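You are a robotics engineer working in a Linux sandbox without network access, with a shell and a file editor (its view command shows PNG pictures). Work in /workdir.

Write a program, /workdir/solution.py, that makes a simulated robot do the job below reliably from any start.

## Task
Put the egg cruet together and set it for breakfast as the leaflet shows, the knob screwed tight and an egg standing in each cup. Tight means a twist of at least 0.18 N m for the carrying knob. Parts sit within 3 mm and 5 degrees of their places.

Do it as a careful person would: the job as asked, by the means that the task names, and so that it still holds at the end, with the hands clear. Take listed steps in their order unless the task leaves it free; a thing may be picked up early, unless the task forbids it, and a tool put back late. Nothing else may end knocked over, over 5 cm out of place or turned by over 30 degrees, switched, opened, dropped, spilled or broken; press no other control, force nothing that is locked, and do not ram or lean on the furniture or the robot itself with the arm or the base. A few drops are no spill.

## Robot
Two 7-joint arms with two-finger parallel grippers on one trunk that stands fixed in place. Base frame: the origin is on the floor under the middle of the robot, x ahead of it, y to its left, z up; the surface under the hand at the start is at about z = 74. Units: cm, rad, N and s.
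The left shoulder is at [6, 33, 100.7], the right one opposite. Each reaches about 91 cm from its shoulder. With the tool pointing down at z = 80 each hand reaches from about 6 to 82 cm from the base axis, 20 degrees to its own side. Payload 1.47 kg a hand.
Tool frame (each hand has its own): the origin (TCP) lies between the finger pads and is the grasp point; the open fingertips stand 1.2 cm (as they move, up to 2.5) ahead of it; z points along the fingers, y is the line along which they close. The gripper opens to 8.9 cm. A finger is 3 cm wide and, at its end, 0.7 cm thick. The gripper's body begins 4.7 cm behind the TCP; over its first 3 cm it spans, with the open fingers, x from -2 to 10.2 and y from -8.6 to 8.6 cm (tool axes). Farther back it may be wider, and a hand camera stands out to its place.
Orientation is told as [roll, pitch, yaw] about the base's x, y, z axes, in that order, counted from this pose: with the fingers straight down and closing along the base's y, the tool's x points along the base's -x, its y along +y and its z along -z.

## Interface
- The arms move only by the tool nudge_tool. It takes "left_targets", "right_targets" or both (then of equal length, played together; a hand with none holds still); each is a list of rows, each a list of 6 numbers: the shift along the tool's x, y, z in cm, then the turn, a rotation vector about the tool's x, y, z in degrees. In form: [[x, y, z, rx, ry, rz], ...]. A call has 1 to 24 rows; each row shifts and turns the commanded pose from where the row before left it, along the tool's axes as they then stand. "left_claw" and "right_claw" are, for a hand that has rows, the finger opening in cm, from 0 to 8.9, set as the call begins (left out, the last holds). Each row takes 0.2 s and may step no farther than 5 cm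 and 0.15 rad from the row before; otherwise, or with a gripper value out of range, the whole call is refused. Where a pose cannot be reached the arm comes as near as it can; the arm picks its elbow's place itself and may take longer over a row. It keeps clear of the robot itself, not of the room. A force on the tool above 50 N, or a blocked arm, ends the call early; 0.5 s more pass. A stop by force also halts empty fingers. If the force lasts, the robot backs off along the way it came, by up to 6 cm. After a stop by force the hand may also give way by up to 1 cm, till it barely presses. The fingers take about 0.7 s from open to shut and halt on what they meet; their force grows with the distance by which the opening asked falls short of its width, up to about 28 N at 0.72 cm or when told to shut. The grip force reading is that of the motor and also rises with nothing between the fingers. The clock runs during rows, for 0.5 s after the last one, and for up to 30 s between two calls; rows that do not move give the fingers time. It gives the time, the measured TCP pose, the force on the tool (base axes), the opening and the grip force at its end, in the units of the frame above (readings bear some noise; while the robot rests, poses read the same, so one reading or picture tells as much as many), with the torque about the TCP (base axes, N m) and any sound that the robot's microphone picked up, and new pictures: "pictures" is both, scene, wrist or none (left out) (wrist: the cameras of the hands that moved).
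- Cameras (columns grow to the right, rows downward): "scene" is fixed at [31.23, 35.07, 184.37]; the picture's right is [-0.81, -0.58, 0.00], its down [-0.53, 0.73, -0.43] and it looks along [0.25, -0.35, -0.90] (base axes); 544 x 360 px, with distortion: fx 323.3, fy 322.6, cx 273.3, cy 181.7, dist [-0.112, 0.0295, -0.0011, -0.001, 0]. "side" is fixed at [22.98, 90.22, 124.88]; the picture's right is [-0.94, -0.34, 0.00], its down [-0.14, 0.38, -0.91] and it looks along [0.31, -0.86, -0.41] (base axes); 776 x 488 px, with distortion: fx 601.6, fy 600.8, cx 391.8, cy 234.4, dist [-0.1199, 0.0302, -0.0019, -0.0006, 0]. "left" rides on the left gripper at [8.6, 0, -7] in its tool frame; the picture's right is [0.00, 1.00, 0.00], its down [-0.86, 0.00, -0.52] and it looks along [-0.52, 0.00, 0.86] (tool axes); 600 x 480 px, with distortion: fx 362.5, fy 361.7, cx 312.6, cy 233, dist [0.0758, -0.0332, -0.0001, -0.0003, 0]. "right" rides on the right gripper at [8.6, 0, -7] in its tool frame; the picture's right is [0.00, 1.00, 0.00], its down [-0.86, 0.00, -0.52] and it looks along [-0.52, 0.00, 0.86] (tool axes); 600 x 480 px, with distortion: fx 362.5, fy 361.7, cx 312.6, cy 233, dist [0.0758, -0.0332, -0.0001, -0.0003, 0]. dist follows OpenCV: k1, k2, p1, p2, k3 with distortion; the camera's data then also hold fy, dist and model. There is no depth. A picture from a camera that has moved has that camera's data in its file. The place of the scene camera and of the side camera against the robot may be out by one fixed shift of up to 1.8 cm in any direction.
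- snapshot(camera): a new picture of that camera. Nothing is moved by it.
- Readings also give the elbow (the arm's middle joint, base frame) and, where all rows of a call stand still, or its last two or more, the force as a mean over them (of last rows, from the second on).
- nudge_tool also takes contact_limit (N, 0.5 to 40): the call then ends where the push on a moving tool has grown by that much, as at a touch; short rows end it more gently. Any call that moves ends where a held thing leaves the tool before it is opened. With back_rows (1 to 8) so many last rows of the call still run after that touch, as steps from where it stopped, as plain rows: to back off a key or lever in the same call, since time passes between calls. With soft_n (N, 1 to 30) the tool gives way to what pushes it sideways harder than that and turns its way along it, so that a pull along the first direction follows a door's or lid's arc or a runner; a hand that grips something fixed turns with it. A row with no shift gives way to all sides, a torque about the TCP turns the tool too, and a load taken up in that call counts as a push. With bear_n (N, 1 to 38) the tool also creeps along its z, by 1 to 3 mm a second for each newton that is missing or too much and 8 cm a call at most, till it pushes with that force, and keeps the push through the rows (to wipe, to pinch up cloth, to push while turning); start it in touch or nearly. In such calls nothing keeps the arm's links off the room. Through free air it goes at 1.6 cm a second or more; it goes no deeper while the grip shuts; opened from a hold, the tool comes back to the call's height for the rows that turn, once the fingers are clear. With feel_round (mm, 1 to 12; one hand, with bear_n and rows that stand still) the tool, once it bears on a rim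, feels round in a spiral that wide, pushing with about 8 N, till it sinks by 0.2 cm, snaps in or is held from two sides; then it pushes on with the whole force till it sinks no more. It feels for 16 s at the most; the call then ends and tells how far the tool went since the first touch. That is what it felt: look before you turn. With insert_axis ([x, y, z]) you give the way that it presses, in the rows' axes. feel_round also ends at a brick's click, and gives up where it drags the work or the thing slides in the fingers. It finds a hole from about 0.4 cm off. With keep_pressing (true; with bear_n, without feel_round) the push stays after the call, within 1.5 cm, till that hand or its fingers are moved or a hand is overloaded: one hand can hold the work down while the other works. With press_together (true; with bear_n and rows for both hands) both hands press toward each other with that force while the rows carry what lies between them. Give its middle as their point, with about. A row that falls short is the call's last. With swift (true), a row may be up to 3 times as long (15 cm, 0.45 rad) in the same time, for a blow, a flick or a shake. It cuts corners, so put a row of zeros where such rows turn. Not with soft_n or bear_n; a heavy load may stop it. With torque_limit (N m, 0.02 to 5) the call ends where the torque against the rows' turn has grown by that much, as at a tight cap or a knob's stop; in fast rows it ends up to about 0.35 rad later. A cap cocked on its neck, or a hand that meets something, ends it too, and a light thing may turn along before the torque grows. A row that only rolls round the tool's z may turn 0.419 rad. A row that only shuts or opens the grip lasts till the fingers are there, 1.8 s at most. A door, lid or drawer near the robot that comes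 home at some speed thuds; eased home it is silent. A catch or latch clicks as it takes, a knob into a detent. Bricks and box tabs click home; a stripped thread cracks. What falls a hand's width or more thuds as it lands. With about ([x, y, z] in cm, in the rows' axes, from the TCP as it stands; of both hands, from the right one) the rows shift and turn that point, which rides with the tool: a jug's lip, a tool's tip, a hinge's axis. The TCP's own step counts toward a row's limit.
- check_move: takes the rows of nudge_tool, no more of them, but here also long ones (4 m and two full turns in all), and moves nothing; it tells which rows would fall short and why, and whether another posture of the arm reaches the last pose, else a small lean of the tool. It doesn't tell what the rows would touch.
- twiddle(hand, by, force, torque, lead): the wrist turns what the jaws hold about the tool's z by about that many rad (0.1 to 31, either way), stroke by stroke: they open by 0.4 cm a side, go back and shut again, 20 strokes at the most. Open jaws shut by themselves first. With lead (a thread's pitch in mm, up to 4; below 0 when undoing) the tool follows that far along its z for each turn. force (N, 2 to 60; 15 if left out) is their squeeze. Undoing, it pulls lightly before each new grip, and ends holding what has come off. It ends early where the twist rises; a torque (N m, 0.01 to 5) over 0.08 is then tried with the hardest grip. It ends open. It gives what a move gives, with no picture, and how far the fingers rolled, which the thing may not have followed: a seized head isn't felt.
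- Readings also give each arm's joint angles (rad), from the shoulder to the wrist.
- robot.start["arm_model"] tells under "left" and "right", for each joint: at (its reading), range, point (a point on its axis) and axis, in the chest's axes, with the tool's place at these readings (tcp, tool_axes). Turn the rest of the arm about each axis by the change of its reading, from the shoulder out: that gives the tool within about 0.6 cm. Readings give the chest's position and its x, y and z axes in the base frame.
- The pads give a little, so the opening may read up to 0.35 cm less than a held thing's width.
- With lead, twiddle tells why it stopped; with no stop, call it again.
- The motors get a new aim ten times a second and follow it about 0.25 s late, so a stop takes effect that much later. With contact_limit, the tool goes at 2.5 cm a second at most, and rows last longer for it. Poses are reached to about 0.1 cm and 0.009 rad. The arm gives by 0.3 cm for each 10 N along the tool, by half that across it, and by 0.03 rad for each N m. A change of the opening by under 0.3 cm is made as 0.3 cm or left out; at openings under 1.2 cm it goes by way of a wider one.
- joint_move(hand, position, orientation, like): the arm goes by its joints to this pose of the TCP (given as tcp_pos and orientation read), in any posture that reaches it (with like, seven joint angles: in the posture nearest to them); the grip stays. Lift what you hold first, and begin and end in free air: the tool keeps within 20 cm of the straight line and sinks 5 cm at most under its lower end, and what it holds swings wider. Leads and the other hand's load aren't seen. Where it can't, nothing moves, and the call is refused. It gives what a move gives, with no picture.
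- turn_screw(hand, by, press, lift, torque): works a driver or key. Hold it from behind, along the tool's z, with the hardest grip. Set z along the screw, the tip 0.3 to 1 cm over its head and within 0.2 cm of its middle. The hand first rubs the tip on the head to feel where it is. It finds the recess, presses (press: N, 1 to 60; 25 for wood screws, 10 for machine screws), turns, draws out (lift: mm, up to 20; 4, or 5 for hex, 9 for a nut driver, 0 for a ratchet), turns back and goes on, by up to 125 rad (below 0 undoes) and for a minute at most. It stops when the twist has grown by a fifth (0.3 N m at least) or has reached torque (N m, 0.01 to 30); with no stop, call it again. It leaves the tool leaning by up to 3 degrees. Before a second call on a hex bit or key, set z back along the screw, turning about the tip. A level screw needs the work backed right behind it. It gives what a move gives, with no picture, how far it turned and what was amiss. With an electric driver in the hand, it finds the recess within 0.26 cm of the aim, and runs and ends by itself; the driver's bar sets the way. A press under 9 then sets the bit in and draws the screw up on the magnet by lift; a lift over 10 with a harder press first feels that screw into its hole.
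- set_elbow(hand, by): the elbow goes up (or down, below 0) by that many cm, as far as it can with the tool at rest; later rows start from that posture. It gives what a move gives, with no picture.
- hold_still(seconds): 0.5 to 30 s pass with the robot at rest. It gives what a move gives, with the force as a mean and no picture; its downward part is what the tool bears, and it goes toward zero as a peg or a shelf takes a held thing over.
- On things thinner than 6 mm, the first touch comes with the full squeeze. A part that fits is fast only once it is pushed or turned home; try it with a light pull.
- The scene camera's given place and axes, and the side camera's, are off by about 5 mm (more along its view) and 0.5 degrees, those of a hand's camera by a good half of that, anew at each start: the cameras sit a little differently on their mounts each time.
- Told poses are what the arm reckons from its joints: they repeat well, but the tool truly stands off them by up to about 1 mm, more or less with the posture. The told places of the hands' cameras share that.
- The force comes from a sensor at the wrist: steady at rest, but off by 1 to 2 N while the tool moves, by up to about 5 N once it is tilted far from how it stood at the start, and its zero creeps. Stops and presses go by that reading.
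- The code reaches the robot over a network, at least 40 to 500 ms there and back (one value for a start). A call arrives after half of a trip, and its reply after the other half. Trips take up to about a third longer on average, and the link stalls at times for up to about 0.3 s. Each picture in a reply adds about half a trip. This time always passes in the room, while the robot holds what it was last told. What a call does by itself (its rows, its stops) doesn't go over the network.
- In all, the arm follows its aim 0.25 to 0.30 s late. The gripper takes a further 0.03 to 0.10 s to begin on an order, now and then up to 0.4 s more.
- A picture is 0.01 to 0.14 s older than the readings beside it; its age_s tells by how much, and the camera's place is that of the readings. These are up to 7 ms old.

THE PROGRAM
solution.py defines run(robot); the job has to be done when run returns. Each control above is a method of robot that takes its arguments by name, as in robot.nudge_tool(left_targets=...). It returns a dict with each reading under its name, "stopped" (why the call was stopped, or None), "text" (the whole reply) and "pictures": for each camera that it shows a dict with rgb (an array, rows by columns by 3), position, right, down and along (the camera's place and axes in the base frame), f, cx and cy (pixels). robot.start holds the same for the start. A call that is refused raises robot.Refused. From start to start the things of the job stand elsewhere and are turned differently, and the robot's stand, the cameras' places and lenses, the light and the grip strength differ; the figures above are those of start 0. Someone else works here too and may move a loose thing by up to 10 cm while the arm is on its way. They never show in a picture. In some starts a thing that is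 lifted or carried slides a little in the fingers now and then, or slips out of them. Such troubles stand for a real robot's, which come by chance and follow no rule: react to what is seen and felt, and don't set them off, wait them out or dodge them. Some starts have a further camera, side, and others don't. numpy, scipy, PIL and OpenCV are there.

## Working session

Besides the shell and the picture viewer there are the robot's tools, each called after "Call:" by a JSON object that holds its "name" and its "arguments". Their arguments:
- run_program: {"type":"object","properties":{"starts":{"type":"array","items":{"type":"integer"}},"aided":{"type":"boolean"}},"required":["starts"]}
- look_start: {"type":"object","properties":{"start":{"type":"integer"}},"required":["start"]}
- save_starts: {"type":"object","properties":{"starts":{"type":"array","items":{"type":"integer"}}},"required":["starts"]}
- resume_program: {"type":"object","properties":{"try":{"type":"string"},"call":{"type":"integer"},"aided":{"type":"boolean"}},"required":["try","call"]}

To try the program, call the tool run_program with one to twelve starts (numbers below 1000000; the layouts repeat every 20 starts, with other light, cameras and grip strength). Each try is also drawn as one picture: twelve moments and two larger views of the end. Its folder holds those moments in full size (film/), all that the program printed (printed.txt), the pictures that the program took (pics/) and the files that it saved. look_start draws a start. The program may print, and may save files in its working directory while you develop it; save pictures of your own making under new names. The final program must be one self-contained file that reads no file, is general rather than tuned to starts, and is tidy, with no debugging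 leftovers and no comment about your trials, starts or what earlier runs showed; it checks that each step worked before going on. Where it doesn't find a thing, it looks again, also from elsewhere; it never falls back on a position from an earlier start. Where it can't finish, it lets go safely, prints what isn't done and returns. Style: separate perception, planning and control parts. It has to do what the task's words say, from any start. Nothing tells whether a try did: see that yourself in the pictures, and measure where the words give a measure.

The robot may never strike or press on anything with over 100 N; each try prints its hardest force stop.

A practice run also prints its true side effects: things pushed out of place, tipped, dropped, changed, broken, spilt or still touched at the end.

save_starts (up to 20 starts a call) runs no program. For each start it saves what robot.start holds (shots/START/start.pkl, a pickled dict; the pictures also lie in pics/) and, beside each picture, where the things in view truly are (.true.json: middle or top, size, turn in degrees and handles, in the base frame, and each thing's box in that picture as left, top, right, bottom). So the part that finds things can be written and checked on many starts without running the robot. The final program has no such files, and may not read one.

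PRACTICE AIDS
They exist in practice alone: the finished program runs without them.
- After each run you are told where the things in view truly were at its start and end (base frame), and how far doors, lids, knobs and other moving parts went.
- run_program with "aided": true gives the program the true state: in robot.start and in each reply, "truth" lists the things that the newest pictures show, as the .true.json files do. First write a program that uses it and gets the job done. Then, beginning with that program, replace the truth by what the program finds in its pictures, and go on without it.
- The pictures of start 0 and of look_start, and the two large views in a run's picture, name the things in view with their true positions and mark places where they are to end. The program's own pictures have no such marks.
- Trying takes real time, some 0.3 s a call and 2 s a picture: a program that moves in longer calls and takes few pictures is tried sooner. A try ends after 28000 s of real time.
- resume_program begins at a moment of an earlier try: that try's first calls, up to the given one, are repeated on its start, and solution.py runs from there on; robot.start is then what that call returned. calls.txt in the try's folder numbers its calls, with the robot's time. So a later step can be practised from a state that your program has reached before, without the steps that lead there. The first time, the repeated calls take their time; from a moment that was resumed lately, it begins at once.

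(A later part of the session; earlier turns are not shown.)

Call:
{"name": "run_program", "arguments": {"starts": [103,111,113,115,116,117]}}

```text
start 103: the program ran to its end; ended at 4301 s after 1909 calls; force stops 0; side effects: none; picture: runs/027_start103/film.png
truly, at the start (base frame, cm): wooden column middle [46.5, 25.0, 76.4], turned 48.0 degrees; spoon bar middle [78.5, 43.9, 74.5], turned -89.0 degrees; egg cup middle [63.2, 45.4, 77.1], turned -67.0 degrees; boiled egg middle [49.4, -29.9, 76.8], turned 75.0 degrees; egg cup middle [62.9, 21.7, 77.1], turned 28.0 degrees; boiled egg middle [48.1, -18.6, 76.2], turned 109.0 degrees; egg cup middle [73.6, 32.8, 77.1], turned -31.0 degrees; boiled egg middle [60.6, -33.1, 77.7], turned -42.0 degrees; egg cup middle [75.5, 15.0, 76.0], turned 169.0 degrees; boiled egg middle [53.2, -39.3, 77.7], turned -58.0 degrees; egg spoon middle [73.9, -15.5, 80.7], turned -90.0 degrees; egg spoon middle [73.9, -20.0, 80.7], turned -90.0 degrees; egg spoon middle [73.9, -24.5, 80.7], turned -90.0 degrees; egg spoon middle [73.9, -29.0, 80.7], turned -90.0 degrees; salt pot middle [77.5, -29.6, 77.7], turned 95.0 degrees; pepper pot middle [69.0, -23.8, 77.7], turned 31.0 degrees
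truly, at the end (base frame, cm): wooden column middle [63.3, 2.6, 78.1], turned 65.0 degrees; spoon bar middle [63.3, 2.6, 81.1], turned -90.0 degrees; egg cup middle [68.0, -1.0, 77.1], turned 80.0 degrees; boiled egg middle [58.8, -1.0, 79.7], turned 74.0 degrees; egg cup middle [58.8, -1.0, 77.1], turned -165.0 degrees; boiled egg middle [58.7, 6.2, 79.7], turned 119.0 degrees; egg cup middle [68.0, 6.1, 77.1], turned 56.0 degrees; boiled egg middle [68.0, -1.0, 79.7], turned 125.0 degrees; egg cup middle [58.7, 6.2, 77.1], turned -175.0 degrees; boiled egg middle [68.0, 6.1, 79.7], turned -80.0 degrees; egg spoon middle [63.3, 5.9, 80.7], turned -92.0 degrees; egg spoon middle [63.4, -3.3, 80.7], turned 90.0 degrees; egg spoon middle [63.4, -0.6, 80.7], turned -90.0 degrees; egg spoon middle [48.1, -9.7, 74.3], turned 141.0 degrees; salt pot middle [63.4, 11.5, 77.7], turned 177.0 degrees; pepper pot middle [63.4, -6.5, 77.7], turned -61.0 degrees
setback: the knob is no longer where it was
setback: the knob slipped out of the fingers
setback: the cup slipped out of the fingers
setback: the spoon slipped out of the fingers
setback: the spoon slipped out of the fingers
setback: the spoon slipped out of the fingers
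setback: the fingers didn't close on the spoon as they should
setback: there is no way to bring the spoon to its place
setback: the spoon slipped out of the fingers
setback: there is no way to bring the spoon to its place
setback: the spoon doesn't stay in its place
setback: the spoon slipped out of the fingers
setback: the fingers didn't close on the spoon as they should
setback: there is no way to bring the spoon to its place
not done: spoon 4

start 111: the program ran to its end; ended at 1502 s after 689 calls; force stops 0; side effects: none; picture: runs/027_start111/film.png
truly, at the start (base frame, cm): wooden column middle [32.0, 32.5, 76.4], turned -71.0 degrees; spoon bar middle [71.6, 50.5, 75.3], turned 69.0 degrees; egg cup middle [57.0, 40.6, 77.1], turned 64.0 degrees; boiled egg middle [44.4, -24.2, 76.3], turned -73.0 degrees; egg cup middle [52.6, 32.6, 77.1], turned -174.0 degrees; boiled egg middle [44.8, -13.7, 76.8], turned 39.0 degrees; egg cup middle [62.2, 54.1, 76.1], turned 11.0 degrees; boiled egg middle [61.5, -7.7, 77.7], turned 11.0 degrees; egg cup middle [64.8, 35.1, 77.1], turned 151.0 degrees; boiled egg middle [65.7, -29.3, 77.7], turned 2.0 degrees; egg spoon middle [68.9, -10.5, 80.7], turned -90.0 degrees; egg spoon middle [68.9, -15.0, 80.7], turned -90.0 degrees; egg spoon middle [68.9, -19.5, 80.7], turned -90.0 degrees; egg spoon middle [68.9, -24.0, 80.7], turned -90.0 degrees; salt pot middle [76.1, -13.1, 76.7], turned -111.0 degrees; pepper pot middle [75.9, -8.3, 76.6], turned -175.0 degrees
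truly, at the end (base frame, cm): wooden column middle [58.3, 7.5, 78.1], turned -157.0 degrees; spoon bar middle [58.3, 7.5, 81.1], turned -90.0 degrees; egg cup middle [63.1, 11.1, 77.1], turned 52.0 degrees; boiled egg middle [53.8, 11.1, 79.7], turned 135.0 degrees; egg cup middle [53.7, 4.0, 77.1], turned 10.0 degrees; boiled egg middle [63.1, 11.1, 79.7], turned -24.0 degrees; egg cup middle [53.8, 11.1, 77.1], turned -77.0 degrees; boiled egg middle [63.2, 3.9, 79.7], turned -9.0 degrees; egg cup middle [63.2, 3.9, 77.1], turned 145.0 degrees; boiled egg middle [53.7, 4.0, 79.7], turned -16.0 degrees; egg spoon middle [58.2, 13.4, 80.7], turned -92.0 degrees; egg spoon middle [58.5, 4.2, 80.7], turned -90.0 degrees; egg spoon middle [58.4, 10.9, 80.7], turned 88.0 degrees; egg spoon middle [58.4, 1.6, 80.7], turned -91.0 degrees; salt pot middle [58.4, 16.4, 77.7], turned 132.0 degrees; pepper pot middle [58.5, -1.5, 77.7], turned -41.0 degrees
the cruet is put together and set

start 113: the program ran to its end; ended at 1651 s after 758 calls; force stops 0; side effects: none; picture: runs/027_start113/film.png
truly, at the start (base frame, cm): wooden column middle [37.4, 27.9, 76.4], turned -159.0 degrees; spoon bar middle [69.5, 21.8, 75.4], turned -3.0 degrees; egg cup middle [72.5, 34.5, 77.1], turned -25.0 degrees; boiled egg middle [45.2, -32.3, 76.8], turned 122.0 degrees; egg cup middle [52.0, 15.4, 77.1], turned 152.0 degrees; boiled egg middle [52.0, -41.3, 77.7], turned 93.0 degrees; egg cup middle [53.3, 27.8, 77.1], turned 21.0 degrees; boiled egg middle [61.1, -17.8, 77.7], turned -178.0 degrees; egg cup middle [59.9, 13.6, 77.1], turned 105.0 degrees; boiled egg middle [60.4, -30.0, 77.9], turned -90.0 degrees; egg spoon middle [68.9,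 -20.5, 80.7], turned -90.0 degrees; egg spoon middle [68.9, -25.0, 80.7], turned -90.0 degrees; egg spoon middle [68.9, -29.5, 80.7], turned -90.0 degrees; egg spoon middle [68.9, -34.0, 80.7], turned -90.0 degrees; salt pot middle [59.7, -48.4, 75.4], turned -179.0 degrees; pepper pot middle [55.4, -31.9, 77.7], turned 90.0 degrees
truly, at the end (base frame, cm): wooden column middle [58.3, -2.4, 78.1], turned -57.0 degrees; spoon bar middle [58.4, -2.5, 81.1], turned -90.0 degrees; egg cup middle [63.1, 1.1, 77.1], turned -26.0 degrees; boiled egg middle [53.8, 1.2, 79.7], turned 127.0 degrees; egg cup middle [63.2, -6.0, 77.1], turned -159.0 degrees; boiled egg middle [63.2, 1.1, 79.7], turned 121.0 degrees; egg cup middle [53.8, 1.2, 77.1], turned 9.0 degrees; boiled egg middle [63.2, -6.0, 79.7], turned 170.0 degrees; egg cup middle [53.6, -6.1, 77.1], turned -48.0 degrees; boiled egg middle [53.6, -6.0, 79.7], turned 41.0 degrees; egg spoon middle [58.3, -5.7, 80.7], turned -90.0 degrees; egg spoon middle [58.3, 0.6, 80.7], turned -90.0 degrees; egg spoon middle [58.3, -8.4, 80.7], turned -90.0 degrees; egg spoon middle [58.4, 3.2, 80.7], turned 90.0 degrees; salt pot middle [58.4, 6.5, 77.7], turned 176.0 degrees; pepper pot middle [58.4, -11.5, 77.7], turned 6.0 degrees
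setback: there is no clear way
setback: the knob slipped out of the fingers
the cruet is put together and set

start 115: the program ran to its end; ended at 1680 s after 728 calls; force stops 0; side effects: none; picture: runs/027_start115/film.png
truly, at the start (base frame, cm): wooden column middle [40.5, 24.1, 76.4], turned -10.0 degrees; spoon bar middle [72.7, 27.1, 75.4], turned -2.0 degrees; egg cup middle [53.4, 36.2, 77.1], turned -93.0 degrees; boiled egg middle [42.1, -17.2, 76.8], turned 178.0 degrees; egg cup middle [56.6, 29.3, 77.1], turned -104.0 degrees; boiled egg middle [43.8, -26.3, 76.8], turned 61.0 degrees; egg cup middle [64.4, 20.2, 77.1], turned -108.0 degrees; boiled egg middle [77.8, -43.6, 76.2], turned 122.0 degrees; egg cup middle [67.0, 44.1, 76.1], turned -101.0 degrees; boiled egg middle [64.2, -28.4, 77.0], turned -125.0 degrees; egg spoon middle [68.9, -20.5, 80.7], turned -90.0 degrees; egg spoon middle [68.9, -25.0, 80.7], turned -90.0 degrees; egg spoon middle [68.9, -29.5, 80.7], turned -90.0 degrees; egg spoon middle [68.9, -34.0, 80.7], turned -90.0 degrees; salt pot middle [54.2, -37.2, 77.7], turned 23.0 degrees; pepper pot middle [56.9, -19.0, 77.7], turned -110.0 degrees
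truly, at the end (base frame, cm): wooden column middle [58.3, -2.5, 78.1], turned -92.0 degrees; spoon bar middle [58.4, -2.5, 81.1], turned -90.0 degrees; egg cup middle [63.0, -6.1, 77.1], turned 72.0 degrees; boiled egg middle [63.0, -6.1, 79.7], turned 143.0 degrees; egg cup middle [63.1, 1.1, 77.1], turned -91.0 degrees; boiled egg middle [63.1, 1.1, 79.7], turned 74.0 degrees; egg cup middle [53.7, -6.1, 77.1], turned 86.0 degrees; boiled egg middle [53.7, -6.1, 79.7], turned -35.0 degrees; egg cup middle [53.8, 1.2, 77.1], turned -167.0 degrees; boiled egg middle [53.8, 1.2, 79.7], turned 135.0 degrees; egg spoon middle [58.5, -5.7, 80.7], turned -89.0 degrees; egg spoon middle [58.5, 0.6, 80.7], turned -90.0 degrees; egg spoon middle [58.5, -8.2, 80.7], turned -89.0 degrees; egg spoon middle [58.3, 3.4, 80.7], turned 91.0 degrees; salt pot middle [58.4, 6.6, 77.7], turned 116.0 degrees; pepper pot middle [58.4, -11.6, 77.7], turned 149.0 degrees
the cruet is put together and set

start 116: the program ran to its end; ended at 1880 s after 820 calls; force stops 0; side effects: none; picture: runs/027_start116/film.png
truly, at the start (base frame, cm): wooden column middle [43.0, 21.0, 76.4], turned -161.0 degrees; spoon bar middle [76.9, 34.6, 75.4], turned -88.0 degrees; egg cup middle [59.4, 41.5, 77.1], turned 141.0 degrees; boiled egg middle [50.1, -8.2, 76.8], turned 29.0 degrees; egg cup middle [70.2, 21.7, 77.1], turned -76.0 degrees; boiled egg middle [47.9, -27.5, 76.2], turned 67.0 degrees; egg cup middle [61.7, 21.5, 77.1], turned -168.0 degrees; boiled egg middle [73.9, -9.7, 76.1], turned 168.0 degrees; egg cup middle [60.3, 30.9, 77.1], turned -132.0 degrees; boiled egg middle [59.6, -13.7, 77.7], turned -29.0 degrees; egg spoon middle [73.9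, -15.5, 80.7], turned -90.0 degrees; egg spoon middle [73.9, -20.0, 80.7], turned -90.0 degrees; egg spoon middle [73.9, -24.5, 80.7], turned -90.0 degrees; egg spoon middle [73.9, -29.0, 80.7], turned -90.0 degrees; salt pot middle [53.0, -44.5, 75.5], turned -2.0 degrees; pepper pot middle [81.2, -29.0, 75.5], turned 88.0 degrees
truly, at the end (base frame, cm): wooden column middle [63.4, 2.6, 78.1], turned -139.0 degrees; spoon bar middle [63.4, 2.5, 81.1], turned -90.0 degrees; egg cup middle [58.6, 6.1, 77.1], turned 120.0 degrees; boiled egg middle [67.9, 6.1, 79.7], turned 74.0 degrees; egg cup middle [58.7, -1.0, 77.1], turned -51.0 degrees; boiled egg middle [58.7, -1.0, 79.7], turned -63.0 degrees; egg cup middle [68.0, 6.1, 77.1], turned 44.0 degrees; boiled egg middle [58.6, 6.1, 79.7], turned -99.0 degrees; egg cup middle [68.0, -1.1, 77.1], turned 29.0 degrees; boiled egg middle [68.0, -1.0, 79.7], turned 115.0 degrees; egg spoon middle [63.4, 8.4, 80.7], turned -90.0 degrees; egg spoon middle [63.3, -3.2, 80.7], turned -90.0 degrees; egg spoon middle [63.5, 5.6, 80.7], turned -90.0 degrees; egg spoon middle [63.4, -0.8, 80.7], turned -89.0 degrees; salt pot middle [63.4, 11.4, 77.7], turned -73.0 degrees; pepper pot middle [63.4, -6.4, 77.7], turned 169.0 degrees
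the cruet is put together and set

start 117: the program ran to its end; ended at 1778 s after 875 calls; force stops 0; side effects: none; picture: runs/027_start117/film.png
truly, at the start (base frame, cm): wooden column middle [47.8, 42.1, 76.4], turned -28.0 degrees; spoon bar middle [78.7, 45.6, 75.4], turned 72.0 degrees; egg cup middle [63.2, 49.5, 77.1], turned 102.0 degrees; boiled egg middle [54.8, -3.5, 76.2], turned 21.0 degrees; egg cup middle [58.8, 33.6, 77.1], turned 61.0 degrees; boiled egg middle [46.9, -16.3, 76.8], turned 0.0 degrees; egg cup middle [71.8, 46.1, 77.1], turned -101.0 degrees; boiled egg middle [60.7, -8.9, 77.7], turned -131.0 degrees; egg cup middle [76.2, 32.7, 77.1], turned 8.0 degrees; boiled egg middle [69.3, -24.3, 77.7], turned -113.0 degrees; egg spoon middle [73.9, -10.5, 80.7], turned -90.0 degrees; egg spoon middle [73.9, -15.0, 80.7], turned -90.0 degrees; egg spoon middle [73.9, -19.5, 80.7], turned -90.0 degrees; egg spoon middle [73.9, -24.0, 80.7], turned -90.0 degrees; salt pot middle [81.6, -13.0, 76.5], turned -90.0 degrees; pepper pot middle [81.7, -18.4, 76.5], turned -94.0 degrees
truly, at the end (base frame, cm): wooden column middle [63.4, 7.6, 78.1], turned -39.0 degrees; spoon bar middle [63.4, 7.6, 81.1], turned -90.0 degrees; egg cup middle [68.1, 11.2, 77.1], turned 96.0 degrees; boiled egg middle [58.8, 11.2, 79.7], turned -13.0 degrees; egg cup middle [68.2, 3.9, 77.1], turned 39.0 degrees; boiled egg middle [68.1, 11.2, 79.7], turned 23.0 degrees; egg cup middle [58.7, 4.0, 77.1], turned 180.0 degrees; boiled egg middle [68.2, 3.9, 79.7], turned -130.0 degrees; egg cup middle [58.8, 11.2, 77.1], turned -10.0 degrees; boiled egg middle [58.7, 4.0, 79.7], turned -105.0 degrees; egg spoon middle [63.5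, 13.5, 80.7], turned -89.0 degrees; egg spoon middle [63.4, 1.9, 80.7], turned -90.0 degrees; egg spoon middle [63.4, 10.6, 80.7], turned -89.0 degrees; egg spoon middle [63.4, 4.5, 80.7], turned -90.0 degrees; salt pot middle [63.4, 16.6, 77.7], turned 154.0 degrees; pepper pot middle [63.4, -1.5, 77.7], turned -154.0 degrees
setback: the pot doesn't go into its place
the cruet is put together and set
```

```bash
cd /workdir; python dev/sm.py 027 103 | tail -6 | cut -c1-4000;  python dev/sm.py 027 113 117 | cut -c1-420 | grep -E "start|!!|<"
```

```text
  salt pot@741: R7>7 l0.54 d(0.18,0.0) 
  pepper pot@770: R0>0 l-0.08 d(0.12,0.1) 
  spoon 1@795: R1>0 !!@804 the spoon slipped out of the fingers; <gone [('spoon', '[ 74. -29.01 80.63] t1 h162')]> R6>7 l1.51 p0.91 l0.91 p0.91 f(0.35,0.61,0.89) d(0.17,1.2) 
  spoon 2@921: R15>15 !!@932 the spoon slipped out of the fingers; <gone [('spoon', '[64.25 6.44 81.46] t12 h-145')]> R15>15 l-0.16 d(0.06,1.4) 
  spoon 3@1048: R9>0@t999 <askew 0.68 [0.15 1.56 1.56] q 0.93 0.84 0.3 [ 67.44 -13.05 80.84] t77 h-126 ERR [-6.46 2.4> <free_hand there is no way to put the spoon down> R9>2@t88 !!@1075 the spoon slipped out of the fingers; <gone []> R45>0@t999 <askew 0.72 [0. 0. 0.] q 0.00 0.00 0.0 [70.57 -7.51 79.38] t90 h-138 ERR [-3.33 7.99 -1.32]> <free_hand there is no way to put the spoon down> R9>2@t88 <width 0.00> !!@1185 the fingers didn't close on the spoon as they should; <gone []> NOPLAN !!@1251 there is no way to bring the spoon to its place; <gone []> R16>75@t0 l3.15 p3.11 !!@1334 the spoon slipped out of the fingers; <gone [('spoon', '[ 73.83 -29.01 80.63] t0 h-30')]> R33>0@t999 <askew 0.68 [ 2.75 20.74 20.79] q 0.84 0.50 0.7 [ 83.89 -30.94 78.18] t111 h45 ERR [ 9.99 -> <free_hand there is no way to put the spoon down> NOPLAN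 !!@1435 there is no way to bring the spoon to its place; <gone []> R0>0@t999 <askew 0.68 [0.2 0.92 0.92] q 0.93 0.65 0.2 [44.42 -0.76 79.39] t91 h-129 ERR [-29.48 14.74> <free_hand there is no way to put the spoon down> R1>0@t999 <askew 0.68 [0.19 1.55 1.55] q 0.93 0.54 0.2 [46. 1.46 79.48] t90 h-128 ERR [-27.9 16.96 -1> <free_hand there is no way to put the spoon down> R1>0@t999 <askew 0.68 [0.19 2.39 2.39] q 0.95 0.61 0.2 [45.68 1.33 79.59] t89 h-129 ERR [-28.22 16.83> <free_hand there is no way to put the spoon down> R1>0@t999 <askew 0.68 [0.29 3.75 3.75] q 0.95 0.94 0.2 [46.19 1.21 79.63] t88 h-128 ERR [-27.71 16.71> <free_hand there is no way to put the spoon down> R0>0@t999 <askew 0.68 [0.19 1.94 1.94] q 0.94 0.50 0.2 [45.67 1.12 79.51] t90 h-127 ERR [-28.23 16.62> <free_hand there is no way to put the spoon down> R1>0@t999 <askew 0.68 [0.19 1.28 1.28] q 0.93 0.96 0.2 [46.05 1.39 79.57] t90 h-127 ERR [-27.85 16.89> <free_hand there is no way to put the spoon down> R0>0@t999 <askew 0.68 [0.17 1.02 1.02] q 0.93 0.39 0.2 [45.53 1.06 79.49] t90 h-127 ERR [-28.37 16.56> <free_hand there is no way to put the spoon down> !!@1624 the spoon doesn't stay in its place; <gone []> R10>2@t88 !!@1701 the spoon slipped out of the fingers; <gone []> R29>60@t0 l0.06 R7>7 l-0.16 d(0.22,3.1) 
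  spoon 4@1825: L11>2@t88 <width 0.00> !!@1835 the fingers didn't close on the spoon as they should; <gone []> NOPLAN !!@1906 there is no way to bring the spoon to its place; END 1909 calls 4300s cpu 430
=== start 113 
  knob@122: L10>75@t0 <no route left [ 0.1 0.91 -0.01 1.06 -0.01 1.34 -0.04] [ 1.41 0.78 -0.08 1.7 -1.34 1.35 2.4> !!@129 there is no clear way; <way down [ 41.83 -15.86 76.85] t0 h0 2.59> <no route left [ 0.1 0.91 -0.01 1.06 -0.01 1.34 -0.04] [ 1.4 0.78 -0.08 1.7 -1.34 1.35 2.46> <free_hand there is no clear way> !!@130 the knob slipped out of the fingers; <gone [('knob', '[44.51 10.22 75.4 ] t85 h-9')]> L25>60@t0 l
  egg 2@402: R1>0 SLID@412(0.31,2) <way down egg 2 [62.99 1.21 79.71] t0 h63 0.06> l0.08 d(0.10,3.1) 
=== start 117 
  pepper pot@508: R19>0@t999 <askew 2.87 [0.16 4.93 4.93] q 0.52 1.00 0.8 [ 80.87 -18.41 80.86] t117 h178 ERR [-0.83 -0.> <way down [48.53 21.06 75.49] t90 h45 0.24> l-0.21 L61>30 l1.31 p1.31 f(-0.15,-0.03,1.21) SLID@561(0.23,1) l1.37 p1.37 f(0.31,-0.06,1.41) SLID@569(0.34,1) <way down [47.02 3.17 76.84] t0 h0 0.36> l1.50 !!@576 the pot doesn't go into its place; <way down [48.52 21.17 76.84] t0 h0 0.38> SLID@580(1.2
```

```bash
cd /workdir; wc -l src/*.py; cat dev/hook.py | head -80
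```

```text
    14 src/00_head.py
   165 src/10_geometry.py
    94 src/20_shapes.py
   171 src/22_models.py
    43 src/24_hand.py
    51 src/26_leaflet.py
   117 src/30_view.py
   193 src/32_fit.py
   289 src/34_scene.py
    84 src/36_held.py
   114 src/40_kinematics.py
    88 src/42_routes.py
    90 src/44_grips.py
   248 src/46_transfers.py
   114 src/50_control.py
    68 src/52_arms.py
   106 src/54_lookout.py
   228 src/56_handler.py
   133 src/60_job.py
  2410 total
# ---- development hook (never in the final file) ----
import os, pickle, time, sys
np.set_printoptions(suppress=True, linewidth=200, precision=2)
_LOG = None; _TRUTH = []; _CLOCK = [0]; _N = [0]; _PICS = [0]
def dbg(*a):
    s = ' '.join('%.2f' % x if isinstance(x, (float, np.floating)) else str(x) for x in a)
    if _LOG: print('[%d %.0f %.0f]' % (_N[0], _CLOCK[0], time.process_time()), s, file=_LOG, flush=True)
    elif VERBOSE: print(s)
VERBOSE = True
def show(model, pose):
    return '%s t%.0f h%.0f' % (model.centre(pose).round(2), angle(pose[:3, 2], Z), np.degrees(np.arctan2(pose[1, 2], pose[0, 2])))
_NAMES = {'column': 'wooden column', 'cup': 'egg cup', 'egg': 'boiled egg', 'spoon': 'egg spoon'}
def err(model, pose):
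    c = [t for t in _TRUTH if t['name'].endswith(model.name)]
    if not c: return ''
    t = min(c, key=lambda t: np.linalg.norm(t['centre'] - model.centre(pose)))
    return 'ERR %s truth tilt %s' % ((model.centre(pose) - t['centre']).round(2), t['tilt'])
_D = [0]
def dump(name, views, scene, part=None, pose=None, base=None):
    if not _LOG: return
    sol = lambda s: (s.poses, s.halves, s.roundings)
    out = [dict(pic=v._pic, pose=v.pose, told=v.told, hand=sol(v.hand)) for v in views]
    pickle.dump(dict(views=out, base=scene.base, table=scene.table, trays=scene.trays, furn=sol(scene.furniture), parts=[(p.model.name, p.pose) for p in scene.parts if p is not part],
                     part=part and (part.model.name, part.pose), pose=pose, basefit=base, truth=list(_TRUTH)), open('d%03d_%s.pkl' % (_N[0], name), 'wb'))
def desc(t):
    if not t.put: return '%s:%.1f(t%.0f>0)@t999 fetch'%('L' if t.body.side>0 else 'R',t.pick.cost,angle(t.pick.tool[:3,2],-Z))
    return '%s:%.1f+%.1f+%.1f(t%.0f>%.0f)%s'%('L' if t.body.side>0 else 'R',t.grip.cost,t.pick.cost,t.put.cost,angle(t.pick.tool[:3,2],-Z),angle(t.put.tool[:3,2],-Z),'' if t.target.name else '@t%.0f'%angle(t.target.pose[:3,2],Z))
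_view_init = View.__init__
def _vi(self, picture, *a, **k):
    _view_init(self, picture, *a, **k); self._pic = picture
View.__init__ = _vi
class Spy:
    def __init__(s, robot): s.r = robot; s.start = robot.start; s.Refused = robot.Refused; s.last = robot.start
    def __getattr__(s, name):
        def f(**k):
            _N[0] += 1
            try: r = getattr(s.r, name)(**k)
            except s.Refused as e: dbg('REFUSED', name, e, np.round(k.get('position', 0), 1), np.round(k.get('like', 0), 2), 'from', np.round(s.last.get(k.get('hand', 'left') + '_joint angles'), 2)); raise
            _CLOCK[0] = r.get('clock', _CLOCK[0]); s.last = r
            if r.get('truth') is not None and r.get('pictures'): _TRUTH[:] = r['truth']
            extra = [l for l in r.get('text', '').split('\n') if l and not l.startswith(('clock', 'left_', 'right_', 'chest', 'truth', 'left joints', 'right joints'))]
            if r.get('stopped') or any('sound' in e or 'hear' in e for e in extra) or name == 'twiddle' or k.get('feel_round'): dbg('   >>', name, str(r.get('stopped')).split('; the comm')[0].replace('the force on the tool changed by as much as was asked', 'touch'), '|', ' | '.join(e for e in extra if not e.startswith('stopped'))[:200])
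            return r
        return f
def hooked(main):
    def run(robot):
        global _LOG
        _LOG = open('log.txt', 'w')
        try:
            import re; from json import load as _l; from glob import glob as _g
            s = int(re.search(r'start(\d+)', os.getcwd()).group(1)) % 20
            _TRUTH[:] = [t for f in _g(f'/workdir/shots/{s}/pics/*.true.json') for t in _l(open(f))['things']]
        except Exception as e: dbg('no truth', e)
        if 'start66' in os.getcwd():
            _screw = Handler.screw; _once = []
            def screw(self, arm):
                _screw(self, arm)
                if not _once: _once.append(1); self.knob_tight = False
            Handler.screw = screw
        try: main(Spy(robot))
        except Exception:
            import traceback; dbg(traceback.format_exc()); print('CRASH', traceback.format_exc()[-300:])
        import resource; dbg("end", "maxrss MB", resource.getrusage(resource.RUSAGE_SELF).ru_maxrss // 1024)
    return run
```

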